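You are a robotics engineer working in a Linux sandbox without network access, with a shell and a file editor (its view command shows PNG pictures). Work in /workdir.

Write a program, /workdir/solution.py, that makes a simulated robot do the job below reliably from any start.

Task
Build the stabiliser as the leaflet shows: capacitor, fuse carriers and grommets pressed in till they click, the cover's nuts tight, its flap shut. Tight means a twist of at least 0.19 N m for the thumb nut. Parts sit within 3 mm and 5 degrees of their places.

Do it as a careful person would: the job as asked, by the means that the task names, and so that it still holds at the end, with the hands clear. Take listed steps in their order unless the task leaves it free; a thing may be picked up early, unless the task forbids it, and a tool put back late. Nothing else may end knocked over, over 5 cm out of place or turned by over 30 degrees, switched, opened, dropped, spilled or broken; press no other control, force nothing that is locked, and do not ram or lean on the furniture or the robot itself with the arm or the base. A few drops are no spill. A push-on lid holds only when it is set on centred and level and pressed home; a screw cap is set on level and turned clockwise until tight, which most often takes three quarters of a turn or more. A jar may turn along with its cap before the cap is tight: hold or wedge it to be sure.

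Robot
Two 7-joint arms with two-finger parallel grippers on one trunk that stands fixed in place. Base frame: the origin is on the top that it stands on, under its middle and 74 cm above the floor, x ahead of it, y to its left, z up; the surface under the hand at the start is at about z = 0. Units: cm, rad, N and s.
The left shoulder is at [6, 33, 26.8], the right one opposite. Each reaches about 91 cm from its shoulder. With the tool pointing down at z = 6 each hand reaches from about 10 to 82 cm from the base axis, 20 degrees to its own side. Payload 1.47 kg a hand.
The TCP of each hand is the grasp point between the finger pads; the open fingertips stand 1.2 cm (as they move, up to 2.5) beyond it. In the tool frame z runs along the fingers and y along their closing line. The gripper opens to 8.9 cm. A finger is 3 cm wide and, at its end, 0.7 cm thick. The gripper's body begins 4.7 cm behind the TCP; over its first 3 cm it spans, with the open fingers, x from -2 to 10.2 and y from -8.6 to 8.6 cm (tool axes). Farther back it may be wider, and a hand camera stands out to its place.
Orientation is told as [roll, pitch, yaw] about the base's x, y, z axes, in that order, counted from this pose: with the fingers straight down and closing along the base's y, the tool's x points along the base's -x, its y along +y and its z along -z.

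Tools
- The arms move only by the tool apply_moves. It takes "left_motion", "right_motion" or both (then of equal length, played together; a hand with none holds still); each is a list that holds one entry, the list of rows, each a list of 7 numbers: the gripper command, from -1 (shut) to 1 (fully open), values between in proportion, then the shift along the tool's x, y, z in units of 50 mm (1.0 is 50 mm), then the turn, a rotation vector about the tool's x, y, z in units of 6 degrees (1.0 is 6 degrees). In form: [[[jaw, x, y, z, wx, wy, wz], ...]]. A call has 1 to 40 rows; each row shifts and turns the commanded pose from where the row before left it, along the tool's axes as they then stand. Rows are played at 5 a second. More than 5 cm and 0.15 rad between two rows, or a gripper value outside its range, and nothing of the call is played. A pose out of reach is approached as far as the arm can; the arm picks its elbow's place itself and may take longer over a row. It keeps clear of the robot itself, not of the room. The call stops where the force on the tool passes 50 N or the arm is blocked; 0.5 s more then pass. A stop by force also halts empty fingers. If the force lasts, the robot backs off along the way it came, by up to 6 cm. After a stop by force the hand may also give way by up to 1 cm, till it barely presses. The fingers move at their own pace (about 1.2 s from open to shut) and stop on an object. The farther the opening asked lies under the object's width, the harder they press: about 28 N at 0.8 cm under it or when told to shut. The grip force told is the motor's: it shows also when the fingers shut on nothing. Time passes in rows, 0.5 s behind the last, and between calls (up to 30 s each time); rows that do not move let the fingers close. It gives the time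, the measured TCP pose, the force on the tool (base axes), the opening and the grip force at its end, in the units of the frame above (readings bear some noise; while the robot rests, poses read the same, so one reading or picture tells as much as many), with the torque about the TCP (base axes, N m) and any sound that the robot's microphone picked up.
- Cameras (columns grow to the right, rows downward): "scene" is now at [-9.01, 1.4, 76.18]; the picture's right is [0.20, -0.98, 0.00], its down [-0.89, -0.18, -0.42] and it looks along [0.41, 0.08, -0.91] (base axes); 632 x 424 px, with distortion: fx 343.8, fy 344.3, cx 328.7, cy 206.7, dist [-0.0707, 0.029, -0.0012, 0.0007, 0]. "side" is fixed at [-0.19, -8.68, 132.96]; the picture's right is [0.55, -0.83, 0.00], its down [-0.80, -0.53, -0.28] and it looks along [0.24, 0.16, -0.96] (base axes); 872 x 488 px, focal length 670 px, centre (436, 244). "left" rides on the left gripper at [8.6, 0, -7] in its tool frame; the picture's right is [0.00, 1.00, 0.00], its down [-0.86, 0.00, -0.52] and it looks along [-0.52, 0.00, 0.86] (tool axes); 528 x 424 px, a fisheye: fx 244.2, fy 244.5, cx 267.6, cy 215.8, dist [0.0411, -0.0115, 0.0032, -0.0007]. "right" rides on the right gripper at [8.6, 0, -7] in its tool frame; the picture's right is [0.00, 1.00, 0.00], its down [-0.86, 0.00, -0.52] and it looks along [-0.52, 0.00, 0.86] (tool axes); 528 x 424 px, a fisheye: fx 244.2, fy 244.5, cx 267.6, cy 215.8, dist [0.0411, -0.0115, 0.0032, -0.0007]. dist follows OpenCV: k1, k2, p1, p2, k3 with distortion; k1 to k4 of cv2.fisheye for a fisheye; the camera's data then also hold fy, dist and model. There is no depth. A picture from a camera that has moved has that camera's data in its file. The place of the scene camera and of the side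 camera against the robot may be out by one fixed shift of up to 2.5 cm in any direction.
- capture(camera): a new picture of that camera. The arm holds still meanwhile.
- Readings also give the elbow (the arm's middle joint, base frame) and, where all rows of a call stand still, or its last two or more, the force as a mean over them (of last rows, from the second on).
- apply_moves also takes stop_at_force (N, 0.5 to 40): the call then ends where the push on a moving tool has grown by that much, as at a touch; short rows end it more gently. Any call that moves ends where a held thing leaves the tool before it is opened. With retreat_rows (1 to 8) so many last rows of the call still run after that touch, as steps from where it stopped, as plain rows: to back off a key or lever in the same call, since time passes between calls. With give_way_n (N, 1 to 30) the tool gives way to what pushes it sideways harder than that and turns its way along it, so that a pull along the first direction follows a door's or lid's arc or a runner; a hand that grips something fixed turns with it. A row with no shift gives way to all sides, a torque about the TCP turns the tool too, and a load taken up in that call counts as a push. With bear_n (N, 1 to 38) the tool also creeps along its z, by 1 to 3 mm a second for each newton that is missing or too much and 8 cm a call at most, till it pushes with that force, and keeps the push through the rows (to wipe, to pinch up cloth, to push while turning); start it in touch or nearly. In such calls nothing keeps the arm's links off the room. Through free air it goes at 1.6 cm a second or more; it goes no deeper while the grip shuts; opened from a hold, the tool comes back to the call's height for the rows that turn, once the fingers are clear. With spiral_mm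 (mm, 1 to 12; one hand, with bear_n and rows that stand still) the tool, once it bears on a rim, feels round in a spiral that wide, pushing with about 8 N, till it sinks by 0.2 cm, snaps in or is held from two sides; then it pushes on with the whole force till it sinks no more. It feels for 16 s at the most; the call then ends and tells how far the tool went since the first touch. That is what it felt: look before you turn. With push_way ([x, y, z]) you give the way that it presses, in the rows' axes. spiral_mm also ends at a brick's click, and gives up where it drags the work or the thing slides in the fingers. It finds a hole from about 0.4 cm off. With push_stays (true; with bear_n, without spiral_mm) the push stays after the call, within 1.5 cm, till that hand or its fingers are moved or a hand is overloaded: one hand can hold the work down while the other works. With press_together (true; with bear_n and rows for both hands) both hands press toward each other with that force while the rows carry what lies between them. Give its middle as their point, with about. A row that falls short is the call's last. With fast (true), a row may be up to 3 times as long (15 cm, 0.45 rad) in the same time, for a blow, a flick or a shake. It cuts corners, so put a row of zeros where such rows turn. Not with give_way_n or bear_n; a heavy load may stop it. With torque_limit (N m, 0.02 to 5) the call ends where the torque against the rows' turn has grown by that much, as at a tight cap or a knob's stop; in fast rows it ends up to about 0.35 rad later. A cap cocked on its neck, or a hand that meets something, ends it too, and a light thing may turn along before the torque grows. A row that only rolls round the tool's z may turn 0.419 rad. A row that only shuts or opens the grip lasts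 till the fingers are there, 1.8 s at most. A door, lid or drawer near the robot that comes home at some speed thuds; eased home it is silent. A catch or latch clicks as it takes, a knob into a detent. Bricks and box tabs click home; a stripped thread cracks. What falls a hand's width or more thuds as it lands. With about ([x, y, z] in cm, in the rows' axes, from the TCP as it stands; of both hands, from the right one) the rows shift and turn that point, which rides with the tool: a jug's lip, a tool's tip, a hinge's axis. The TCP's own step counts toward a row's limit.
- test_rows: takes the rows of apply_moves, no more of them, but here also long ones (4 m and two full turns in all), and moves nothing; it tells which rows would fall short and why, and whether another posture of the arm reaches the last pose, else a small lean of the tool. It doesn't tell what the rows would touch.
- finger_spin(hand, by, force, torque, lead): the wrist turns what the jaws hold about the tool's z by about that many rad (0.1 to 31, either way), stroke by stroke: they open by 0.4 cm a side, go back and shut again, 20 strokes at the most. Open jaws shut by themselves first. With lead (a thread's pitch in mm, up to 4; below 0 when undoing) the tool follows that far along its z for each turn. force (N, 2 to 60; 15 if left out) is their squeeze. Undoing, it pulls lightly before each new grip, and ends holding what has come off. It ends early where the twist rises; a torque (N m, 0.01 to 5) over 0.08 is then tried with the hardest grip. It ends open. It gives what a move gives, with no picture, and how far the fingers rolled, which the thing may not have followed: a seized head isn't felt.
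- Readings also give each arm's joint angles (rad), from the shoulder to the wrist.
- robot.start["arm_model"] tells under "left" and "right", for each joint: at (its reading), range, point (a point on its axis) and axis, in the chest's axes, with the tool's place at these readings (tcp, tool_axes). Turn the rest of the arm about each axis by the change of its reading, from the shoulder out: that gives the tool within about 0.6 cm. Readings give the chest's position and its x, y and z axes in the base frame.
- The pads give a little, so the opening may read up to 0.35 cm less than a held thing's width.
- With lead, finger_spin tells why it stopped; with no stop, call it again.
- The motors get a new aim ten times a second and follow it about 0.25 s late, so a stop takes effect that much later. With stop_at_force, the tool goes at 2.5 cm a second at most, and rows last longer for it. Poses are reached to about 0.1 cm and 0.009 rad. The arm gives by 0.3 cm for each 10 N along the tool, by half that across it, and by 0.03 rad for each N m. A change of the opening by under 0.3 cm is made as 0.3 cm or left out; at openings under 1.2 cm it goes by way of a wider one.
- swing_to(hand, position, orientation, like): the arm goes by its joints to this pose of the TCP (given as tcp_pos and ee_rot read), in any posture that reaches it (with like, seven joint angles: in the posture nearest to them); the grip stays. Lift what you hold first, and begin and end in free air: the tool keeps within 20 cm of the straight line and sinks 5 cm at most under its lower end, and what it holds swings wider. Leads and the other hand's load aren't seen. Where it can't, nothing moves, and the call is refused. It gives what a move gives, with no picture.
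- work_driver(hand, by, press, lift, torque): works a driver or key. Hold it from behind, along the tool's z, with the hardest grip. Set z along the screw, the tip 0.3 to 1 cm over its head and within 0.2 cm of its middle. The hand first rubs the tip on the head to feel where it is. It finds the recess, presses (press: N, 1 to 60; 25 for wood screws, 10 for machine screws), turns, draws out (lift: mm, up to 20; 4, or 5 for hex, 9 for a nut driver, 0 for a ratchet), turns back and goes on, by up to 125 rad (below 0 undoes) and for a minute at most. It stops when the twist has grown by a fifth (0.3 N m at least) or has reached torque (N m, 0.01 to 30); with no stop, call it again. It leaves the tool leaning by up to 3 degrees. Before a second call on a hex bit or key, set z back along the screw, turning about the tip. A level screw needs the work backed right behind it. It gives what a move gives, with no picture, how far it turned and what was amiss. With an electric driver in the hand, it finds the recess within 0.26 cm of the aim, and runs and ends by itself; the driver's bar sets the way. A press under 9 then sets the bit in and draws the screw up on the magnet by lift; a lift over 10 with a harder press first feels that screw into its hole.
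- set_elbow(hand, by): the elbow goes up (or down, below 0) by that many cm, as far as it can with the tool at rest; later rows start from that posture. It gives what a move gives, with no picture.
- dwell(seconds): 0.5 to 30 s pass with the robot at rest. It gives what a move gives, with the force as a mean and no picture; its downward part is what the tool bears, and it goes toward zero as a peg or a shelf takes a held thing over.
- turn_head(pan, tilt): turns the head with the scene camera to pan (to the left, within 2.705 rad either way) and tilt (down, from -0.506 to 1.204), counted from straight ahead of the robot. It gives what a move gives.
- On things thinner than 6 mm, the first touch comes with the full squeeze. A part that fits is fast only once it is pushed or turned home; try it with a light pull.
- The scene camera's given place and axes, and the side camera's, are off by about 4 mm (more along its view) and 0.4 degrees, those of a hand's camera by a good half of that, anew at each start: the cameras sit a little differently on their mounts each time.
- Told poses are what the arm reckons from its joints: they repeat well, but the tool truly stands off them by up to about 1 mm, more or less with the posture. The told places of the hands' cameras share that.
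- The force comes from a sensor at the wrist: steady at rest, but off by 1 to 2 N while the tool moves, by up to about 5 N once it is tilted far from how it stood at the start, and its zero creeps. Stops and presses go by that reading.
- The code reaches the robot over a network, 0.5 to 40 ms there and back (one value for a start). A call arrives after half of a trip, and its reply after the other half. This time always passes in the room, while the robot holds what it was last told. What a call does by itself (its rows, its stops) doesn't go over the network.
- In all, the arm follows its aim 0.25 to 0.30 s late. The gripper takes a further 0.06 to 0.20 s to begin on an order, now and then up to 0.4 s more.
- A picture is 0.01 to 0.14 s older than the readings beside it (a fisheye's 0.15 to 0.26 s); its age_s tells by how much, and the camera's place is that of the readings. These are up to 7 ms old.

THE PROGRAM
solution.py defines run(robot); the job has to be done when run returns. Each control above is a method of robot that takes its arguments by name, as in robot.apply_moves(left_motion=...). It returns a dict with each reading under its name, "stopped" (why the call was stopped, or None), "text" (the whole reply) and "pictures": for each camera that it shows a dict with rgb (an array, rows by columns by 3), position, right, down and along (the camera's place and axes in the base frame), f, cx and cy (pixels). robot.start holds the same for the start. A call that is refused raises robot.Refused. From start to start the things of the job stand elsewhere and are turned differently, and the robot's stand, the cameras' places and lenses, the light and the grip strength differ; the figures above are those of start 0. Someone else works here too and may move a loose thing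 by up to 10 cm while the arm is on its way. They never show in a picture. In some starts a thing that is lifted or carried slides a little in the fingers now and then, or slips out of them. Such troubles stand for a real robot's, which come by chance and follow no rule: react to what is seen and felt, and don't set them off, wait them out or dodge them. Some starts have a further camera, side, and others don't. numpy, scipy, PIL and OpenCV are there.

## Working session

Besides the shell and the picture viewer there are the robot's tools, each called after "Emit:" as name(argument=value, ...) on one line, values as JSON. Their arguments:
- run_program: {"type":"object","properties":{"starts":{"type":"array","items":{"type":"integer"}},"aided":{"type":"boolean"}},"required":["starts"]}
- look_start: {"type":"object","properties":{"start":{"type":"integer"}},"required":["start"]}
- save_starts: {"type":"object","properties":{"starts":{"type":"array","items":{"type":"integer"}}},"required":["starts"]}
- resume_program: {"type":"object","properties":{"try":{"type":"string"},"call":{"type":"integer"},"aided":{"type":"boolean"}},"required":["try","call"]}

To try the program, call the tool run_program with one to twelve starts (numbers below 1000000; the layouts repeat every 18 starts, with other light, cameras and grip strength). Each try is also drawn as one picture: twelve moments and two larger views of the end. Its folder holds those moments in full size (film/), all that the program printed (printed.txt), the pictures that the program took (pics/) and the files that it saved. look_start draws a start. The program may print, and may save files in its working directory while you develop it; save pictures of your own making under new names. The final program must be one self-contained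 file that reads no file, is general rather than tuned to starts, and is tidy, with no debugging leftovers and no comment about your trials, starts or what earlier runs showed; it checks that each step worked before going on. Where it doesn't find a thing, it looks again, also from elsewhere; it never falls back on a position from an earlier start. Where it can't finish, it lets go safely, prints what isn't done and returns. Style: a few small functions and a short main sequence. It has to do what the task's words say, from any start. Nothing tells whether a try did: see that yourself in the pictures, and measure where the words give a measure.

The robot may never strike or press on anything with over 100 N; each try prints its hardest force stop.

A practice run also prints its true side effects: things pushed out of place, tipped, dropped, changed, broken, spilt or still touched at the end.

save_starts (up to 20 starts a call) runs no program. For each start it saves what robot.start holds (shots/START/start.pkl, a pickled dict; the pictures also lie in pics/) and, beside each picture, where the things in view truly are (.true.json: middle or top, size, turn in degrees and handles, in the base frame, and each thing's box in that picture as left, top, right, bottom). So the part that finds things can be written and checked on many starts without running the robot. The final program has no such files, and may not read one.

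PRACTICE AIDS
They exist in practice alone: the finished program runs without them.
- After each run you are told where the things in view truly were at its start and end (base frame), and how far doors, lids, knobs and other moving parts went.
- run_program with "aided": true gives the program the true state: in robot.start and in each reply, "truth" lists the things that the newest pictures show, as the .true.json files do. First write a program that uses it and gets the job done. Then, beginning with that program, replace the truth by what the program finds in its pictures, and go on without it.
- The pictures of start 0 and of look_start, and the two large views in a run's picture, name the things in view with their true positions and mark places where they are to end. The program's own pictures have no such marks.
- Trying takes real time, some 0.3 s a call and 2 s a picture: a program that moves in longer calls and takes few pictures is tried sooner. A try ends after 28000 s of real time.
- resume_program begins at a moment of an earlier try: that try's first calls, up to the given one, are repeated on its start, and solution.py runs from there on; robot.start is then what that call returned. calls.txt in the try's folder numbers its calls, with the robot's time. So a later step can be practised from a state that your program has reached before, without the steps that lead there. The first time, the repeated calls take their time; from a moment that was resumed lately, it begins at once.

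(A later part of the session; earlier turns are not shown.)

```bash
cd /workdir; cat src/a_shapes.py src/b_parts.py
```

```text
"""Builds the voltage stabiliser of the leaflet.

The hand cameras map the table and find each part by matching a small solid model to their
pictures. A part is then picked up, checked in the fingers and put in its place; one that lies
the wrong way up is first stood up on a free patch of table. Lengths are in cm, poses are 4 x 4
matrices, and most functions take whole stacks of poses at once.
"""
import contextlib
import itertools

import cv2
import numpy as np
from scipy import ndimage
from scipy.spatial import cKDTree
from scipy.spatial.transform import Rotation


class Trouble(Exception):
    """A step did not go as planned."""


class NoWay(Trouble):
    """An arm cannot get to a pose."""


# ---------------------------------------------------------------------------- poses

inv = np.linalg.inv
norm = np.linalg.norm
DOWN = np.diag([-1.0, 1, -1, 1])
CUBE = np.array(list(itertools.product((-1, 1), repeat=3)))


def shift(x=0, y=0, z=0):
    offset = np.stack(np.broadcast_arrays(x, y, z), -1)
    pose = np.tile(np.eye(4), offset.shape[:-1] + (1, 1))
    pose[..., :3, 3] = offset
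    return pose


def turn(axis, degrees):
    return nudge(np.radians(degrees)[..., None] * np.eye(6)[3 + "xyz".index(axis)])


def nudge(step):
    """The pose of a shift and a rotation vector, six numbers in all."""
    step = np.asarray(step, float)
    pose = shift(step[..., 0], step[..., 1], step[..., 2])
    pose[..., :3, :3] = Rotation.from_rotvec(step[..., 3:].reshape(-1, 3)).as_matrix().reshape(step.shape[:-1] + (3, 3))
    return pose


def step_of(pose):
    """The reverse of nudge."""
    spin = Rotation.from_matrix(pose[..., :3, :3].reshape(-1, 3, 3)).as_rotvec()
    return np.concatenate([pose[..., :3, 3], spin.reshape(pose.shape[:-2] + (3,))], -1)


def chain(*stacks):
    """Every product of one pose from each stack."""
    result = np.eye(4)[None]
    for stack in stacks:
        result = (result[:, None] @ np.reshape(stack, (-1, 4, 4))).reshape(-1, 4, 4)
    return result


def place(pose, points):
    return np.asarray(points, float) @ np.swapaxes(pose[..., :3, :3], -1, -2) + pose[..., None, :3, 3]


def origin(pose):
    return pose[..., :3, 3]


def around(count):
    return turn("z", np.arange(count) * 360 / count)


# ---------------------------------------------------------------------------- shapes

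def box(colour, x, y, z):
    return colour, *zip(x, y, z), False


def disc(colour, x, y, radius, z):
    return colour, (x - radius, y - radius, z[0]), (x + radius, y + radius, z[1]), True


def span(middle, half):
    return middle - half, middle + half


class Solid:
    """A shape made of boxes and upright cylinders. Of two colours named, the first is for faces that look up."""

    def __init__(self, *pieces):
        self.pieces = pieces
        colours, low, high, is_round = zip(*pieces)
        self.paints = np.array([name for colour in colours for name in (colour.split()[0], colour.split()[-1])] + ["shade"])
        low, high = np.minimum(low, high), np.maximum(low, high)
        self.middle, self.half, self.round = (high + low) / 2, (high - low) / 2, np.array(is_round)
        self.corners = np.array(list(itertools.product(*zip(low.min(0), high.max(0)))))
        self.centre = self.corners.mean(0)

    def distance(self, points):
        """How far the points are outside the shape."""
        offset = abs(points[..., None, :] - self.middle)
        out = offset - self.half
        radial = norm(offset[..., :2], axis=-1, keepdims=True) - self.half[:, :1]
        out[..., :2] = np.where(self.round[:, None], radial * [1, 0] - [0, 99], out[..., :2])
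        return (norm(np.maximum(out, 0), axis=-1) + np.minimum(out.max(-1), 0)).min(-1)

    def cast(self, poses, eye, rays):
        """How far each ray from the eye goes, and which paint it meets: see paints."""
        eye = place(inv(poses), [eye]).astype(np.float32)
        rays = (rays @ poses[..., :3, :3]).astype(np.float32) + 1e-9
        ways = np.moveaxis(rays, -1, 0).copy()
        depth, piece = np.full(ways.shape[1:], 1e4, np.float32), np.full(ways.shape[1:], -1)
        for k, (middle, half) in enumerate(zip(np.float32(self.middle), np.float32(self.half))):
            offset = np.moveaxis(middle - eye, -1, 0)
            along, reach = offset / ways, (half / abs(ways.T)).T
            if self.round[k]:
                square = (ways[:2] ** 2).sum(0)
                along[:2] = (offset * ways)[:2].sum(0) / square
                chord = along[0] ** 2 + (half[0] ** 2 - (offset[:2] ** 2).sum(0)) / square
                reach[:2] = np.sign(chord) * np.sqrt(abs(chord))
            near, far = (along - reach).max(0), (along + reach).min(0)
            hit = (near < far) & (near < depth) & (near > 0)
            depth[hit], piece[hit] = near[hit], k
        normal = (eye + depth[..., None] * rays - self.middle[piece]) / self.half[piece]
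        flat = abs(normal) >= abs(normal).max(-1, keepdims=True)
        flat[..., :2] |= self.round[piece][..., None] & (abs(normal[..., 2:]) < 0.99)
        flat[..., 2] &= ~flat[..., 0]
        upward = (normal * flat * poses[..., None, 2, :3]).sum(-1) > 0.5
        return depth, np.where(piece < 0, -1, 2 * piece + ~upward)

    def edges(self, spacing):
        """Short strokes along all edges, as their two ends."""
        lines = []
        for middle, half, is_round in zip(self.middle, self.half, self.round):
            rim = around(24)[:, :3, 0] if is_round else np.array([[1, 1, 0], [-1, 1, 0], [-1, -1, 0], [1, -1, 0]])
            top, foot = middle + half * (rim + [0, 0, 1]), middle + half * (rim - [0, 0, 1])
            lines += zip(top, np.roll(top, 1, 0))
            lines += [*zip(foot, np.roll(foot, 1, 0)), *zip(top, foot)] if half[2] > 0.03 or is_round else []
        stops = [np.linspace(a, b, int(norm(a - b) / spacing) + 2) for a, b in lines if norm(a - b) > 0.05]
        return np.vstack([points[:-1] for points in stops]), np.vstack([points[1:] for points in stops])

    def balls(self, least=0.0):
        """Balls (x, y, z, radius) that fill the shape."""
        rows = []
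        for middle, half in zip(self.middle, self.half):
            radius = max(half.min(), least)
            room = np.maximum(half - radius, 0)
            steps = [np.linspace(-r, r, int(np.ceil(1.3 * r / radius)) + 1) for r in room]
            rows += [[*(middle + offset), radius] for offset in itertools.product(*steps)]
        return np.array(rows)


def fingertip(opening):
    """How far the fingers reach beyond the TCP."""
    return np.sqrt(5.8 ** 2 - (opening / 2 - 0.8) ** 2) - 3.3


def gripper(opening):
    tip, pad = fingertip(opening), opening / 2
    fingers = [box("black", span(0, x), (side * (pad + near), side * (pad + far)), (tip - back, tip - front))
               for side in (-1, 1)
               for x, near, far, front, back in ((1.5, 0, 0.7, 0, 0.8), (1.5, 0, 1.25, 0.8, 4),
                                                 (1, 0.2, 3, 4, 6.4), (1, 1.3, 4.7, 6, 8.6))]
    return Solid(*fingers,
                 box("white", span(0, 3), span(0, 5.8), (-11, -4.4)), box("white", span(0, 4.3), span(0, 5.5), (-17, -9)),
                 box("white", (-6.6, -2.6), span(0, 2.6), (-13.6, -7.1)),
                 box("black", (6.8, 11.2), span(0, 2.2), (-10.2, -5.8)), box("black", (3, 8.5), span(0, 1.9), (-13.3, -8.5)))
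# ---------------------------------------------------------------------------- the parts

FUSES, NOTCHES, STUDS = (-2.1, -6.1), (1.4, 6.02), (-9.57, 9.57)
WALLS = [((-10.7, 10.7), (4.8, 5)), ((-10.7, -10.5), (-5, 5)), ((10.5, 10.7), (-5, 5)),
         ((-10.7, 0.56), (-5, -4.8)), ((2.24, 5.18), (-5, -4.8)), ((6.86, 10.7), (-5, -4.8))]
CASE = Solid(box("blue", span(0, 10.7), span(0, 5), (0, 0.3)), box("blue", (0, 7), (-5, -4.8), (0, 3.6)),
             *[box("rim blue", x, y, (0, 6.6)) for x, y in WALLS],
             *[box("white shade", span(x, 1.2), span(0, 2.5), (0.3, 3.4)) for x in FUSES],
             *[box("shade", span(x, 0.175), span(y, 0.556), (3.4, 3.41)) for x in FUSES for y in (-1.4, 1.4)],
             *[box("blue", span(x, 0.9), span(0, 0.9), (0, 6.57)) for x in STUDS],
             *[disc("any", x, 0, 0.25, (6.57, 8.2)) for x in STUDS],
             box("any", span(2.3, 2.25), span(2.3, 1.1), (0.3, 4.95)), box("any", (0.8, 3.8), (0.1, 4.5), (1, 4.2)),
             disc("any", 6.8, 1.4, 1.65, (0.3, 2.27)))
OPEN_FLAP = [box("any", span(-4, 3.75), y, z) for y, z in (((3.1, 4.2), (0.8, 3)), ((3.9, 5), (3, 5.2)), ((4.6, 5.8), (5.2, 7.3)))]
COVER = Solid(*[box("white shade", x, span(0, 5.2), (0.65, 0.8)) for x in ((-0.1, 10.95), (-10.95, -7.9))],
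              *[box("white shade", (-7.9, -0.1), (3.32 * side, 5.2 * side), (0.65, 0.8)) for side in (-1, 1)],
              *[box("any", span(0, 10.95), (5.05 * side, 5.2 * side), (0, 0.65)) for side in (-1, 1)],
              *[box("any", (10.8 * side, 10.95 * side), span(0, 5.2), (0, 0.65)) for side in (-1, 1)],
              box("black soot", span(0.8, 0.55), span(0, 3), (3, 4.2)),
              *[box("any", span(0.8, 0.4), span(y, 0.4), (0.8, 3)) for y in (-2.5, 2.5)],
              *OPEN_FLAP, box("any", span(-4, 0.7), (5, 6.6), (4.8, 6.3)),
              *[disc("any", x, 0, 0.7, (0.8, 1.2)) for x in STUDS],
              box("any", span(5, 3.5), span(0, 3.6), (0.8, 0.81)))
CAPACITOR = Solid(disc("navy teal", 0, 0, 1.37, (0, 4.45)), disc("steel", 0, 0, 1.33, (4.45, 4.5)))
CARRIER = Solid(box("brown umber", span(0, 0.97), span(0, 2.27), (1.13, 3.47)),
                *[box("brass olive", span(0, 0.1), span(y, 0.5), (0, 1.13)) for y in (-1.4, 1.4)])
GROMMET = Solid(*[box("black soot", span(0, 1.2), (0.2 * side, 0.63 * side), (0, 2.4)) for side in (-1, 1)],
                box("soot", span(0, 0.82), span(0, 0.2), (0.38, 2.38)), box("black soot", span(0, 0.82), span(0, 0.2), (2.38, 2.4)))
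NUT = Solid(disc("brass olive", 0, 0, 1.24, (0.4, 1.4)), disc("brass olive", 0, 0, 0.65, (0, 0.4)), disc("shade", 0, 0, 0.33, (-0.01, 1.41)))


def grips(width, *ways, frame=np.eye(4)):
    """Ways to hold a part, as its width and the tool's pose on it. Each way names the tool's lean and where the fingertips are."""
    return [(width, frame @ shift(x, 0, z) @ turn("y", lean) @ DOWN @ turn("z", roll) @ shift(z=-fingertip(width)))
            for lean, x, z in ways for roll in (0, 180)]


class Kind:
    """A kind of thing: its shape, its telling colours with their heights, and how it may lie and be held."""

    def __init__(self, name, solid, signs, lying=(), symmetry=1, holds=(), stands=(0,), lean=45):
        self.name, self.solid, self.signs, self.turns, self.holds = name, solid, signs, around(symmetry), holds
        self.stands, self.lean = list(stands), lean
        self.size = norm(solid.corners[0] - solid.centre)
        self.rough = Solid(*[piece for piece, half in zip(solid.pieces, np.sort(solid.half)) if half[1] * half[2] > 0.004 * self.size ** 2])
        self.strokes = solid.edges(0.1 * self.size ** 0.6)
        centred = np.array([np.eye(4)] + [turn(*way) for way in lying]) @ shift(*-solid.centre)
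        self.rests = shift(z=-place(centred, solid.corners)[..., 2].min(1)) @ centred

    def fit_cost(self, grip):
        return 0 if -grip[2, 2] > np.cos(np.radians(self.lean + 1)) else np.inf

    def joined(self, part, seat):
        """This kind with a part in it."""
        pieces = [(colour if part is cover else "any", low + origin(seat), high + origin(seat), is_round)
                  for colour, low, high, is_round in part.solid.pieces]
        return Kind(self.name, Solid(*self.solid.pieces, *pieces), [("white", 6.8)] if part is cover else self.signs)


class Thing:
    def __init__(self, kind, pose, raised=False):
        self.kind, self.pose, self.raised = kind, pose, raised

    @property
    def centre(self):
        return place(self.pose, [self.kind.solid.centre])[0]


ACROSS = turn("z", 90)
case = Kind("case", CASE, [("blue", 3)], holds=[hold for x, y in ((2, 4.9), (-4, 4.9), (-2, -4.9))
                                               for hold in grips(0.2, (0, 0, 4.8), (25, 0, 5), (-25, 0, 5), frame=shift(x, y))])
cover = Kind("cover", COVER, [("white", 1.5)],
             holds=grips(1.08, (0, 0, 2.6), (20, -0.3, 2.5), (-20, 0.3, 2.5), (-33, 0.5, 2.6), (-45, 0.7, 2.7), frame=shift(0.8) @ ACROSS))
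capacitor = Kind("capacitor", CAPACITOR, [("steel", 4.5), ("navy", 2.2)], [("y", 90), ("y", 180)], 24,
                 grips(2.76, (0, 0, 2.8), (20, -0.2, 2.8), (45, 0, 2.6), (90, -0.9, 2.25), (135, 0, 1.9)))
carrier = Kind("fuse carrier", CARRIER, [("brown", 1.6)], [("y", 90), ("y", 180), ("x", 90)], 2,
               grips(4.6, (0, 0, 1.5), (20, 0, 1.9), (35, 0.4, 2.1), (45, 0.3, 2.35), (57, 0.1, 2.3), (70, -0.2, 2.3), (90, -0.7, 2.3),
                     (110, -0.2, 2.3), (123, 0.1, 2.3), (135, 0.3, 2.2), (180, 0, 3.1))
               + grips(2, (0, 0, 1.5), (45, 0.3, 2.3), (135, 0.3, 2.25), frame=ACROSS)
               + grips(3.47, (0, 0, -0.7), frame=shift(z=1.735) @ turn("y", 90) @ ACROSS), [1])
grommet = Kind("grommet", GROMMET, [("black", 1.4)], [("y", 90), ("y", 180), ("x", 90)], 2,
               grips(1.27, (0, 0, 0.7), (20, -0.1, 0.9), (33, -0.1, 1.1), (45, 0.1, 1.3), (90, -0.6, 1.2), (135, 0.1, 1.1), (180, 0, 1.7))
               + grips(2.4, (0, 0, 0.7), (25, 0, 0.9), (45, 0.6, 1.3), frame=ACROSS))
nut = Kind("thumb nut", NUT, [("brass", 1.1)], [("y", 90), ("y", 180)], 24,
           grips(2.48, (0, 0, 0.3), (15, -0.3, 0.65), (30, -0.6, 1), (45, -0.6, 1.3)), lean=0)
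```

```bash
cd /workdir; cat src/c_pictures.py src/d_fitting.py
```

```text
# ---------------------------------------------------------------------------- pictures

class View:
    """A picture with its camera. Colours are told as logarithms, against the green of the table."""

    def __init__(self, picture, tool=None, opening=0.0, mount=np.eye(4)):
        self.told = shift(*picture["position"])
        axes = np.transpose([picture["right"], picture["down"], picture["along"]])
        self.told[:3, :3] = Rotation.from_matrix(axes).as_matrix()
        self.pose, self.tool = self.told @ mount, tool
        self.focus = np.array([picture["f"], picture.get("fy", picture["f"])])
        self.centre = np.array([picture["cx"], picture["cy"]])
        self.bend, self.fisheye = picture.get("dist", np.zeros(5)), picture.get("model") == "fisheye"
        self.rgb = np.asarray(picture["rgb"], np.float32)
        self.size = np.array(self.rgb.shape[1::-1])
        smooth = np.log(cv2.GaussianBlur(self.rgb, (0, 0), 0.8) + 8)
        self.clear = np.ones(self.rgb.shape[:2], bool)
        if tool is not None:
            column, row = np.meshgrid(*map(np.arange, self.size)) - self.centre[:, None, None]
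            self.clear = (np.hypot(column, row) <= 265) & (row <= 138)
            self.blank(Solid(*gripper(opening).pieces[:8]), tool, [0.15, 0.03, 0.1])
        self.table = self.table_colour(smooth[self.clear][::7])
        self.colour = np.float32((smooth - self.table) @ TONES.T)
        self.green = (abs(self.colour[..., 1]) < 0.06) & (abs(self.colour[..., 2]) < 0.08) & self.clear & (abs(self.colour[..., 0] + 0.1) < 0.7)

    def blank(self, solid, pose, margin=0.2):
        """Leaves out the pixels that a shape hides."""
        mask = self.clear.astype(np.uint8)
        for middle, half in zip(solid.middle, solid.half):
            outline = self.project(place(pose, middle + (half + margin) * CUBE))
            cv2.fillConvexPoly(mask, cv2.convexHull(outline.round().astype(np.int32)), 0)
        self.clear = mask > 0

    def table_colour(self, pixels):
        tone = pixels @ TONES.T
        green = np.array([4.4, 0.16, 0.05])
        for width in (0.09, 0.06, 0.05, 0.05):
            pick = norm((tone - green)[:, 1:] * [1.7, 1], axis=1) < width
            green = np.median(tone[pick], 0) if pick.sum() > 100 else green
        return inv(TONES) @ green

    def project(self, points):
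        """Pixels of points; what lies behind the camera goes far outside the picture."""
        local = (points - origin(self.pose)) @ self.pose[:3, :3]
        off_axis = np.hypot(local[..., 0], local[..., 1]) + 1e-9
        angle = np.arctan2(off_axis, local[..., 2])
        k, r = self.bend, angle if self.fisheye else np.tan(np.minimum(angle, 1.5))
        s = r * r
        r = r * (1 + s * (k[0] + s * (k[1] + s * (k[2] + s * k[3]))) if self.fisheye else 1 + s * (k[0] + s * k[1]))
        return local[..., :2] * (np.where(angle < 1.2, r, 9) / off_axis)[..., None] * self.focus + self.centre

    def rays(self, pixels):
        """Directions of a hand camera's pixels."""
        flat = (pixels - self.centre) / self.focus
        angle = r = norm(flat, axis=-1, keepdims=True) + 1e-9
        for _ in range(6):
            angle = r / np.polyval([*self.bend[::-1], 1], angle * angle)
        return np.concatenate([flat / r * np.sin(angle), np.cos(angle)], -1) @ self.pose[:3, :3].T

    def read(self, image, pixels):
        """The image's values at the nearest pixels, zero outside it."""
        inside = ((pixels >= 0) & (pixels < self.size - 1)).all(-1)
        index = np.where(inside[..., None], pixels + 0.5, 0).astype(int)
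        values = image[index[..., 1], index[..., 0]]
        values[~inside] = 0
        return values


TONES = np.array([[1 / 3, 1 / 3, 1 / 3], [-0.5, 1, -0.5], [0.5, 0, -0.5]], np.float32)
GREY = np.array([-0.14, 0], np.float32)
# Brightness, greenness and warmth; their spreads; and the brightness at which glare has washed the colour out.
COLOURS = {"table": (-0.2, 0, 0, 0.55, 0.035, 0.04, 9), "white": (0.85, -0.137, -0.005, 0.25, 0.025, 0.025, 9),
           "blue": (-0.3, -0.105, -0.115, 0.5, 0.03, 0.03, 9), "rim": (0.7, -0.11, -0.09, 0.45, 0.04, 0.06, 9),
           "steel": (0.7, -0.14, -0.025, 0.35, 0.025, 0.035, 9), "grey": (0, -0.1, 0, 0.45, 0.05, 0.04, 9),
           "black": (-0.55, -0.15, -0.022, 0.3, 0.028, 0.025, 9), "soot": (-1.2, -0.1, -0.01, 0.38, 0.05, 0.03, 9),
           "navy": (-0.4, -0.15, -0.3, 0.4, 0.04, 0.1, 0.9), "teal": (-0.45, -0.12, -0.17, 0.35, 0.05, 0.11, 9),
           "brown": (-0.15, -0.25, 0.28, 0.45, 0.035, 0.055, 0.6), "umber": (-0.8, -0.12, 0.19, 0.35, 0.07, 0.1, 9),
           "brass": (0.15, 0.2, 0.56, 0.65, 0.085, 0.13, 1.35), "olive": (-0.55, 0.13, 0.3, 0.35, 0.11, 0.2, 9),
           "shade": (-0.9, 0, 0.2, 0.7, 0.2, 0.35, 9), "any": (0, -0.12, 0, 1, 0.08, 0.25, 9)}


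def likeness(colours, name):
    """From 0 to 1, how much the colours are like the named one."""
    mean, spread, glare = np.split(np.float32(COLOURS[name]), [3, 6])
    offset = colours - mean
    offset[..., 1:] += (mean[1:] - GREY) * np.clip(colours[..., :1] + 1 - glare, 0, 1)
    return (1 + ((offset / spread) ** 2).sum(-1) / 12) ** -4


def evidence(colours, name):
    """From -1 to 1, how much the colours speak for the named one and against the table and the clutter on it."""
    own, table = (likeness(colours, key) / np.prod(COLOURS[key][3:6]) for key in (name, "table"))
    doubt = 0.05 if name in ("white", "blue", "steel", "black", "navy", "brown", "brass") else 0.3
    return np.log(doubt + np.minimum(own / (table + 12), 15)) / 3
# ---------------------------------------------------------------------------- fitting shapes to pictures

def about(pose, point, steps):
    """The pose, shifted and turned about one of its points by steps in the room's axes."""
    pivot = shift(*np.moveaxis(place(pose, [point])[..., 0, :], -1, 0))
    return pivot @ nudge(steps) @ inv(pivot) @ pose


def judge(kind, views, spot, count=26):
    """A function that scores poses near a spot by the colours, and tells how much of what it might score that is."""
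    samples, limit = [], 0
    for view in views:
        steps = np.linspace(-1, 1, count) * (1.1 * kind.size + 0.7) * view.focus[0] / norm(spot - origin(view.pose))
        pixels = view.project(spot) + np.reshape(np.meshgrid(steps, steps), (2, -1)).T
        pixels = pixels[view.read(view.clear, pixels)]
        table = {name: evidence(view.read(view.colour, pixels), name) for name in set(kind.rough.paints)}
        samples.append((origin(view.pose), view.rays(pixels), np.array([table[name] for name in kind.rough.paints[:-1]] + [0 * pixels[:, 0]])))
        limit += np.max([table[name] for name, _ in kind.signs if name in table], 0, initial=0).sum()

    def verdict(poses):
        total, area = 0, 0
        for eye, rays, gains in samples:
            paint = kind.rough.cast(poses, eye, rays)[1]
            total, area = total + gains[paint, np.arange(len(rays))].sum(1), area + (paint >= 0).sum(1)
        return total / (np.maximum(area, limit) + 10), total
    return verdict


def match(kind, views, spot, heights=(0,)):
    """The pose near a spot that explains the colours best, how well (above 0.2 or so for the real thing), and its score.

    Given heights above the table to start from, the thing may also lie raised and tilted."""
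    verdict, random = judge(kind, views, spot), np.random.default_rng(0)
    spread = np.array([0.6, 0.6, 0.5, 0.07, 0.07, min(0.3, 1.2 / kind.size)]) * [1, 1, any(heights), any(heights), any(heights), 1]
    best = []
    for rest in kind.rests:
        poses = chain(shift(*spot[:2], np.array(heights)), around(18), rest)
        score = verdict(poses)[1]
        for scale in np.repeat([1, 0.6, 0.35, 0.2, 0.1], 1 + any(heights)):
            keep = np.argsort(-score)[:int(3 + 6 * scale)]
            fresh = about(poses[random.choice(keep, 50)], kind.solid.centre, random.normal(size=(50, 6)) * spread * scale)
            fresh[:, 2, 3] -= np.minimum(place(fresh, kind.solid.corners)[..., 2].min(1), 0)
            poses, score = np.vstack([poses[keep], fresh]), np.r_[score[keep], verdict(fresh)[1]]
        best.append(poses[score.argmax()])
    quality, score = verdict(np.array(best))
    score[0] *= 1.15
    return best[score.argmax()], quality[score.argmax()], score.max()


def trace(kind, pose, view, reach):
    """Points on the shape's visible edges, the ways across them, and the pixels at which the picture has them."""
    starts, ends = kind.strokes
    points = (starts + ends) / 2
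    pixels, along = view.project(place(pose, points)), view.project(place(pose, ends)) - view.project(place(pose, starts))
    across = along[:, ::-1] * [1, -1] / (norm(along, axis=1, keepdims=True) + 1e-9)
    depths, paints = kind.solid.cast(pose[None], origin(view.pose), view.rays(pixels + np.multiply.outer([-0.5, 0.5], across)))
    sides = kind.solid.paints[paints]
    vague = np.isin(sides, ("shade", "blue"))
    keep = ((sides[0] != sides[1]) & (sides != "any").all(0) & ~vague.all(0) & (depths.max(0) > norm(place(pose, points) - origin(view.pose), axis=1) - 0.3)
            & view.read(view.clear, pixels + np.multiply.outer([-2, 2], across)).all(0) & (norm(along, axis=1) > 0.6))
    points, pixels, across, sides, vague = points[keep], pixels[keep], across[keep], sides[:, keep], vague[:, keep]
    if not len(points):
        return points, across, pixels
    offsets = np.arange(-reach - 1.5, reach + 1.6, 0.5)
    line = (pixels[:, None] + offsets[:, None] * across[:, None]).astype(np.float32)
    rgb, colours = (cv2.remap(image, line, None, cv2.INTER_CUBIC) for image in (view.rgb, view.colour))
    left, right = alike = np.full((2,) + line.shape[:2], 0.3)
    for name in set(sides[~vague]):
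        alike[sides == name] = likeness(colours, name)[np.nonzero(sides == name)[1]] + 0.003
    lean = np.log(left / right)
    slope = norm(rgb[:, 4:] - rgb[:, :-4], axis=-1)
    before, at, after = slope[:, :-2], slope[:, 1:-1], slope[:, 2:]
    merit = at * (at >= before) * (at > after) * np.clip(lean[:, 1:-5] - lean[:, 5:-1], 0, 1) * np.sqrt(left[:, :-6] * right[:, 6:])
    peak = offsets[3:-3] + 0.25 * (after - before) / np.maximum(2 * at - before - after, 1e-6)
    offset = np.where(merit.max(1) > 0.3, peak[np.arange(len(peak)), merit.argmax(1)], 99)
    return points, across, pixels + offset[:, None] * across


def refine(kind, pose, views, freedom, frame=None, mount=np.zeros(6), reaches=(6, 3, 2, 2)):
    """Pulls a pose on to the edges in the pictures, as far as its freedom in that frame lets it.

    Returns the pose, the share of its edges that were met, and a correction of the camera's mount within the given freedom."""
    frame = shift(*place(pose, [kind.solid.centre])[0]) if frame is None else frame
    scale, state = np.r_[freedom, mount], np.zeros(12)

    def seen(view, states):
        return view.pose @ inv(nudge(states[..., 6:] * mount)) @ inv(view.pose) @ frame @ nudge(states[..., :6] * freedom) @ inv(frame) @ pose

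    for reach in reaches:
        traces = [trace(kind, seen(view, state), view, reach) for view in views]
        weight = np.concatenate([np.full(len(points), 150 / (len(points) + 30)) for points, _, _ in traces])
        for tolerance in (0.8 * reach, 0.5 * reach + 0.5, 0.3 * reach + 0.9):
            states = state + 0.01 * np.eye(13, 12, -1)
            misfit = np.hstack([((view.project(place(seen(view, states), points)) - target) * across).sum(-1)
                                for view, (points, across, target) in zip(views, traces)])
            slopes = (misfit[1:] - misfit[0]) / 0.01
            pull = slopes * weight / (1 + (misfit[0] / tolerance) ** 2) ** 2
            state = state - np.linalg.solve(pull @ slopes.T + np.eye(12), pull @ misfit[0] + state)
    step = state * scale
    return frame @ nudge(step[:6]) @ inv(frame) @ pose, (abs(misfit[0]) < 1).sum() / (len(weight) + 5), nudge(step[6:])


def spots(kind, views, count):
    """The likeliest places for a thing: where its top view fits the map of its telling colours."""
    steps = np.arange(-int(kind.size / CELL) - 3, int(kind.size / CELL) + 4) * CELL
    rays = np.stack(np.meshgrid(steps, steps, [-200], indexing="ij"), -1).reshape(-1, 3)
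    tops = kind.rough.paints[kind.rough.cast(around(24), [0, 0, 200], rays)[1]].reshape(24, len(steps), len(steps))
    fit = 1
    for colour, height in kind.signs:
        points, shown, seen = FLOOR + [0, 0, height], 0, 0.3
        for view in views:
            pixels = view.project(points)
            weight = view.read(view.clear, pixels) * (30 / norm(points - origin(view.pose), axis=-1)) ** 3
            shown, seen = shown + weight * likeness(view.read(view.colour, pixels), colour), seen + weight
        masks = tops == kind.signs[0][0]
        fit = fit * np.max([cv2.filter2D(shown / seen, -1, mask / mask.sum() - ~mask / (~mask).sum(), borderType=cv2.BORDER_CONSTANT)
                            for mask in masks], 0).clip(0) ** (1 / len(kind.signs))
    peaks = (fit == ndimage.maximum_filter(fit, len(steps) // 4 + 2)) & (fit > 0.07)
    return FLOOR[peaks][np.argsort(-fit[peaks])[:count]] + [0, 0, kind.solid.centre[2]]


def best_views(kind, views, spot, count=3):
    """The views that show most of what lies at a spot."""
    points = spot + 0.6 * kind.size * around(12)[:, :3, 0]
    merit = np.array([view.read(view.clear, view.project(points)).mean() ** 2 / norm(spot - origin(view.pose)) ** 2 for view in views])
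    return [views[k] for k in np.argsort(-merit)[:count] if merit[k] > 0.2 * merit.max()]
```

```bash
cd /workdir; cat src/e_room.py src/f_arm.py
```

```text
# ---------------------------------------------------------------------------- the room

CELL = 0.5
FLOOR = np.stack(np.meshgrid(np.arange(-3, 72, CELL), np.arange(-80, 64, CELL), [0.0], indexing="ij"), -1)[:, :, 0]
LEVELS = np.array([0.3, 1, 1.7, 2.5, 3.5, 4.7, 6, 7.5, 9, 12, 15, 18, 21, 24, 28])
MAST = Solid(disc("black", 0, 0, 6, (0, 2)), box("black", (-4, 5), span(0, 4), (0, 12)),
             box("black", (-6, 3), span(0, 3), (0, 70)), box("black", (-16, 0), span(0, 9), (66, 90)))


def crease(views, along, across, axis):
    """The first place across at which a dark line runs over the green: the foot of a wall, or None."""
    grid = np.zeros((len(across), len(along), 3))
    grid[..., axis], grid[..., 1 - axis] = across[:, None], along
    dips = []
    for view in views:
        pixels = view.project(grid)
        light = np.where(view.read((view.colour[..., 1] > -0.12) & view.clear, pixels), view.read(view.colour[..., 0], pixels), np.nan)
        dips.append(np.roll(light, 5, 0) + np.roll(light, -5, 0) - 2 * light)
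    dips = np.ma.masked_invalid(np.hstack(dips)[5:-5])
    depth = np.where(dips.count(1) > 20, np.ma.median(dips, 1).filled(0), 0)
    first = np.argmax(depth > 0.3)
    return across[5 + first + depth[first:first + 8].argmax()] if depth[first] > 0.3 else None


class Room:
    """What the arms have to keep clear of: walls, known things, and a height map of all the rest."""

    def __init__(self):
        self.right, self.back = -99.0, 99.0
        self.fixtures, self.unit = [MAST], None
        self.redraw([])

    def redraw(self, views):
        """Starts the height map afresh from these views."""
        self.views, self.taken = views, []
        self.free = np.zeros(FLOOR.shape[:2] + LEVELS.shape, bool)
        self.carve(*views)

    def find_walls(self, views, doubt):
        right = crease(views, np.arange(-2, 65, 0.5), np.arange(-40, -100, -0.4), 1)
        back = crease(views, np.arange(-70, -25, 0.5), np.arange(55, 100, 0.4), 0)
        self.right = self.right if right is None else right + doubt
        self.back = self.back if back is None else back - doubt

    def carve(self, *views):
        """Frees the space through which the views see bare table."""
        for view in views:
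            bare = ndimage.binary_erosion(view.green)
            for k, z in enumerate(LEVELS):
                self.free[..., k] |= view.read(bare, view.project(FLOOR + [0, 0, z]))
        self.index()

    def clear(self, solid, pose, margin):
        """Takes a thing of known shape out of the height map."""
        near = norm(FLOOR - place(pose, [solid.centre]) * [1, 1, 0], axis=-1) < norm(solid.corners[0] - solid.centre) + 3
        top, distance = min(place(pose, solid.corners)[:, 2].max(), 13), np.full(near.shape, np.inf)
        columns = FLOOR[near][:, None] + np.outer(np.arange(0.5, top, 0.5), [0, 0, 1])
        distance[near] = solid.distance(place(inv(pose), columns)).min(1)
        self.free[distance < margin] = True
        self.free[(distance < 4) & (self.height <= 2.5 * top)] |= LEVELS >= max(top - 1.5, 6)
        self.index()

    def index(self):
        self.height = np.where(self.free.any(2), LEVELS[self.free.argmax(2)], LEVELS[-1]) * ~self.free[..., 0]
        lower = ndimage.minimum_filter(self.height, 3)
        skin = [FLOOR[(self.height >= z) & (lower < z) | (self.height == z)] + [0, 0, z] for z in LEVELS]
        self.tree = cKDTree(np.vstack(skin + [[[0, 0, -9]]]))

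    def wall_distance(self, centres):
        return np.minimum(centres[..., 1] - self.right, self.back - centres[..., 0])

    def give_way(self, centres, radii):
        """Takes the side wall to be nearer than thought if an arm was stopped close to it."""
        reach = (centres[:, 1] - radii).min()
        if reach < self.right + 5:
            self.right = max(self.right, reach) + 1.5

    def gap(self, centres, radii):
        """The least clearance of each set of balls, up to 3 cm."""
        near = np.minimum(np.minimum(centres[..., 2], self.wall_distance(centres)), radii + 3)
        low = centres[..., 2] - radii < LEVELS[-1] + 3
        near[low] = np.minimum(near[low], self.tree.query(centres[low], distance_upper_bound=radii.max() + 3)[0])
        for solid, pose in [(solid, np.eye(4)) for solid in self.fixtures] + ([(self.unit.kind.solid, self.unit.pose)] if self.unit else []):
            local = place(inv(pose), centres)
            close = norm(np.maximum(abs(local - solid.centre) - solid.corners[-1] + solid.centre, 0), axis=-1) < near
            if close.any():
                near[close] = np.minimum(near[close], solid.distance(local[close]))
        return (near - radii).min(-1)

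    def hides(self, point, eyes):
        """Whether something stands between a point and each of the eyes."""
        ways = (eyes - point) / norm(eyes - point, axis=1, keepdims=True)
        return self.gap(point + ways[:, None] * np.arange(6, 18, 0.5)[:, None], np.array([0.5])) < 0
# ---------------------------------------------------------------------------- the arms

OPEN = 8.9
# The right arm stretched upright, from its shoulder: link, the two ends of a rod, and its radius with a margin.
LINKS = [(0, (0, 0, -10), (0, 0, -2), 7), (2, (0, 7, 0), (0, 7, 11.5), 6.8), (2, (0, 0, 2), (0, 0, 23), 5.8),
         (3, (2, 1, 26), (5.2, 2, 29.3), 6), (4, (5.2, -7, 29.3), (-2.5, -7, 37.5), 7),
         (4, (-2.5, 0, 37.5), (-2.5, 0, 49), 5.7), (5, (-2.5, -4, 54), (-2.5, -5.5, 63.5), 6),
         (6, (-2.5, 2, 63.5), (-10.1, 0, 61), 5.5), (6, (-10.1, 0, 64), (-10.1, 0, 71), 5.5)]
SEEDS = [(swivel, lean) for swivel in (0, -0.6, 0.6, -1.2, 1.2) for lean in (-0.5, 0.5)]


class Arm:
    """One arm: its kinematics, its clearances and its motions."""

    def __init__(self, robot, side, room):
        self.robot, self.side, self.room, self.other = robot, side, room, None
        model, chest = robot.start["arm_model"][side], np.array(robot.start["chest position"])
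        self.zero, self.limits = np.array(model["at"]), np.array(model["range"])
        self.points = np.array(model["point"]) + chest
        self.axes = np.array(model["axis"]) / norm(model["axis"], axis=1, keepdims=True)
        self.twists = np.zeros((7, 4, 4))
        self.twists[:, :3, :3] = np.cross(np.eye(3), self.axes[:, None])
        self.twists[:, :3, 3] = np.cross(self.points, self.axes)
        self.tool = shift(*(model["tcp"] + chest))
        self.tool[:3, :3] = Rotation.from_matrix(np.transpose(model["tool_axes"])).as_matrix()
        self.sense = np.sign(self.axes[0, 2])
        rods = [(link, point * [1, self.sense, 1] + self.points[0], radius) for link, a, b, radius in LINKS
                for point in np.linspace(a, b, int(norm(np.subtract(a, b)) / 5) + 2)]
        self.link, centres, self.radii = map(np.array, zip(*rods))
        self.centres = place(inv(self.frames(np.zeros(7))[self.link]), centres[:, None])
        self.held, self.held_width = None, 0.0
        self.take(robot.start)
        self.opening, self.home = self.width, self.joints
        room.fixtures.append(Solid(disc("white", *self.points[0, :2], 6.5, (0, 1.5)), disc("white", *self.points[0, :2], 5.2, (0, 20))))
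        self.eye, self.mount, self.calibrated = inv(self.pose) @ View(robot.start["pictures"][side]).told, np.eye(4), False

    def take(self, reply):
        self.reply = reply
        self.pose = shift(*reply[self.side + "_tcp_pos"]) @ DOWN
        self.pose[:3, :3] = Rotation.from_euler("xyz", reply[self.side + "_ee_rot"]).as_matrix() @ DOWN[:3, :3]
        self.joints = np.array(reply[self.side + "_joint angles"])
        self.width, self.force = reply[self.side + "_gripper_width"], np.array(reply[self.side + "_force"])
        if self.held and self.width < self.held_width - 0.6:
            self.held = None
            raise Trouble("the part slipped out of the fingers")

    def frames(self, joints):
        """How each link is displaced at these joint angles."""
        frames = [np.broadcast_to(np.eye(4), joints.shape[:-1] + (4, 4))]
        for twist, angle in zip(self.twists, np.moveaxis(joints - self.zero, -1, 0)[..., None, None]):
            frames.append(frames[-1] @ (np.eye(4) + np.sin(angle) * twist + (1 - np.cos(angle)) * (twist @ twist)))
        return np.stack(frames, -3)

    def solve(self, goals, joints, rounds=25):
        """The joint angles nearest to the given ones that reach the goals, and whether they do."""
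        for _ in range(rounds):
            frames = self.frames(joints)
            tool = frames[:, 7] @ self.tool
            axes = (frames[:, :7, :3, :3] @ self.axes[..., None])[..., 0]
            levers = origin(tool)[:, None] - place(frames[:, :7], self.points[:, None])[:, :, 0]
            jacobian = np.concatenate([np.cross(axes, levers) / 30, axes], -1)
            spin = step_of(goals @ inv(tool))[:, 3:]
            error = np.hstack([(origin(goals) - origin(tool)) / 30, spin])
            step = (jacobian @ np.linalg.solve(np.swapaxes(jacobian, 1, 2) @ jacobian + 1e-3 * np.eye(6), error[..., None]))[..., 0]
            joints = joints + step / np.maximum(1, 2.5 * abs(step).max(1, keepdims=True))
        return joints, norm(error, axis=1) < 0.004

    def slack(self, joints):
        return np.minimum(joints - self.limits[:, 0], self.limits[:, 1] - joints).min(-1)

    def body(self, joints):
        return place(self.frames(joints)[..., self.link, :, :], self.centres)[..., 0, :]

    def hand(self):
        """Balls that fill the gripper and what it holds, in the tool's frame."""
        balls = gripper(max(self.width, 0)).balls()
        if self.held:
            load = self.held.kind.rough.balls(0.5)
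            balls = np.vstack([balls, np.c_[place(self.held.pose, load[:, :3]), load[:, 3]]])
        return balls

    def gap(self, joints, hand=None):
        """The clearance of the arm in these postures: as things stand if the hand is given, else with the other arm at home."""
        balls = gripper(4.0).balls(1.5) if hand is None else hand
        body, tips = self.body(joints), place(self.frames(joints)[:, 7] @ self.tool, balls[:, :3])
        centres, radii = np.concatenate([body, tips], 1), np.r_[self.radii, balls[:, 3]]
        outer, inner = np.r_[self.link >= 6, np.ones(len(balls), bool)], self.link <= 2
        other, palm = self.other, gripper(OPEN).balls(3)
        posture = other.home if hand is None else other.joints
        theirs = np.vstack([other.body(posture), place(other.frames(posture)[7] @ other.tool, palm[:, :3])])
        gaps = [self.room.gap(body[:, ~inner], self.radii[~inner]), (self.room.wall_distance(body) - self.radii).min(1),
                between(centres, radii, theirs[None], np.r_[other.radii, palm[:, 3]] + 1),
                between(centres[:, outer], radii[outer], body[:, inner], self.radii[inner])]
        return np.min(gaps + ([] if hand is None else [self.room.gap(tips, balls[:, 3])]), 0)

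    def rate(self, joints, reached):
        """How awkward these postures are; infinite where they will not do."""
        cost = np.full(len(joints), np.inf)
        good = reached & (self.slack(joints) > 0.12)
        if good.any():
            gap, joints = self.gap(joints[good]), joints[good]
            cost[good] = (np.where(gap > 0, 0.4 * (3 - gap), np.inf) + 0.4 * abs(joints[:, 2]) + 0.15 * abs(joints[:, 4])
                          + 3 * np.maximum(0.5 - self.slack(joints), 0) + 3 * np.maximum(0.5 - joints[:, [3, 5]].min(1), 0)
                          + np.maximum(-0.9 - joints[:, 1], 0))
        return cost

    def postures(self, *stages):
        """For each series of poses the best posture to begin it in, and its cost."""
        wrist = place(stages[0], [[0, 0, -25]])[:, 0] - self.points[0]
        bearing = np.arctan2(wrist[:, 1], wrist[:, 0])
        roll = bearing - np.arctan2(stages[0][:, 1, 1], stages[0][:, 0, 1]) - np.pi / 2
        seeds = np.zeros((len(SEEDS), len(wrist), 7)) + [0, 0, 0, 1.8, 0, 1.4, 0]
        for seed, (swivel, lean) in zip(seeds, SEEDS):
            seed[:, 0], seed[:, 1], seed[:, 2], seed[:, 6] = self.sense * bearing + swivel, lean, -swivel, self.sense * roll
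        first, reached = self.solve(np.tile(stages[0], (len(SEEDS), 1, 1)), seeds.reshape(-1, 7))
        joints = first = (first + np.pi) % (2 * np.pi) - np.pi
        cost = self.rate(first, reached)
        for stage in stages[1:]:
            joints, reached = self.solve(np.tile(stage, (len(SEEDS), 1, 1)), joints, 8)
            cost = np.maximum(cost, self.rate(joints, reached & np.isfinite(cost)))
        cost = (cost + 0.1 * norm(first - self.joints, axis=1)).reshape(len(SEEDS), -1)
        return first.reshape(seeds.shape)[cost.argmin(0), np.arange(len(wrist))], cost.min(0)

    def passable(self, start, end):
        """Whether the arm can swing straight between two postures."""
        share = np.linspace(0, 1, int(abs(end - start).max() / 0.06) + 3)[:, None]
        path = start + share * (end - start)
        gaps, track = self.gap(path, self.hand()), origin(self.frames(path)[:, 7] @ self.tool)
        straight = track[0] + share * (track[-1] - track[0])
        return (gaps.min() > min(1.2, gaps[0] - 0.15, max(gaps[-1], 0) - 0.15)
                and norm(track - straight, axis=1).max() < 17 and track[:, 2].min() > straight[:, 2].min() - 4)

    def routes(self, end):
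        """Series of postures that lead to the given one through free air."""
        if self.passable(self.joints, end):
            yield [end]
        ends = np.array([self.joints, end])
        tools = self.frames(ends)[:, 7] @ self.tool
        scatter = np.random.default_rng(0).normal(size=(200, 7)) * [0.5, 0.3, 0.3, 0.3, 0.1, 0.3, 0.3] * np.linspace(0, 1.2, 200)[:, None]
        for rise in (5, 12):
            (up, over), _ = self.solve(shift(z=rise) @ tools, ends)
            vias = (up + over) / 2 + scatter
            vias = vias[(self.rate(vias, True) < 2.2) & (self.gap(vias, self.hand()) > 1.2)]
            for route in [[via, end] for via in vias[:6]] + [[up, over, end]] + [[up, via, over, end] for via in vias[:20]]:
                if self.slack(np.array(route)).min() > 0.05 and all(map(self.passable, [self.joints] + route, route)):
                    yield route

    def swing(self, joints, pose=None):
        """Swings straight to a posture. Tells whether the robot agreed to."""
        pose = self.frames(joints)[7] @ self.tool if pose is None else pose
        angles = Rotation.from_matrix((pose @ DOWN)[:3, :3]).as_euler("xyz")
        try:
            self.take(self.robot.swing_to(hand=self.side, position=origin(pose).tolist(),
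                                          orientation=angles.tolist(), like=joints.tolist()))
        except self.robot.Refused:
            return False
        return True

    @property
    def parked(self):
        return abs(self.joints - self.home).max() < 0.25

    def park(self):
        if not self.parked:
            self.travel(None, self.home)

    def travel(self, goal, joints):
        """Swings to a pose, in the given posture. Where the arm meets something it goes back a stage."""
        if joints is not self.home:
            self.other.park()
        routes = self.routes(joints)
        for _ in range(8):
            for via in next(routes, []):
                before = self.joints
                if not self.swing(via, goal if via is joints else None):
                    break
                if self.reply["stopped"]:
                    self.room.give_way(self.body(self.joints), self.radii)
                    self.swing(before)
                    raise NoWay("the arm met something")
                routes = self.routes(joints)
                if norm(self.body(self.joints) - self.body(via), axis=1).max() > 4:
                    break
                if via is joints:
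                    return
        raise NoWay("the arm finds no free way")

    def line(self, goal, opening=None, pace=2.5, pause=1, **options):
        """Moves the tool straight to a pose, by pace cm a row. Tells whether it got there unhindered."""
        self.opening = self.opening if opening is None else opening
        step = step_of(inv(self.pose) @ goal)
        count = int(min(max(norm(step[:3]) / pace, norm(step[3:]) / 0.1), 36)) + 1
        shifts = Rotation.from_rotvec(np.arange(count)[:, None] / count * step[3:]).inv().apply(step[:3] / count)
        jaw = float(np.clip(2 * self.opening / OPEN - 1, -1, 1))
        rows = [[jaw, *(row / 5).tolist(), *(np.degrees(step[3:]) / count / 6).tolist()] for row in shifts]
        self.take(self.robot.apply_moves(**{self.side + "_motion": [rows + [[jaw] + [0] * 6] * pause]}, **options))
        return not self.reply["stopped"] and "out of reach" not in self.reply["text"]

    def grip(self, opening):
        self.opening = opening
        row = [float(np.clip(2 * opening / OPEN - 1, -1, 1))] + [0] * 6
        self.take(self.robot.apply_moves(**{self.side + "_motion": [[row] * 3]}))

    def picture(self):
        return View(self.robot.capture(camera=self.side)["pictures"][self.side], self.pose, self.width, self.mount)


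def between(centres, radii, others, other_radii):
    """The least gap between two sets of balls."""
    squares = (centres ** 2).sum(-1)[..., None] + (others ** 2).sum(-1)[:, None] - 2 * centres @ np.swapaxes(others, 1, 2)
    return (np.sqrt(abs(squares)) - radii[:, None] - other_radii).min((1, 2))
```

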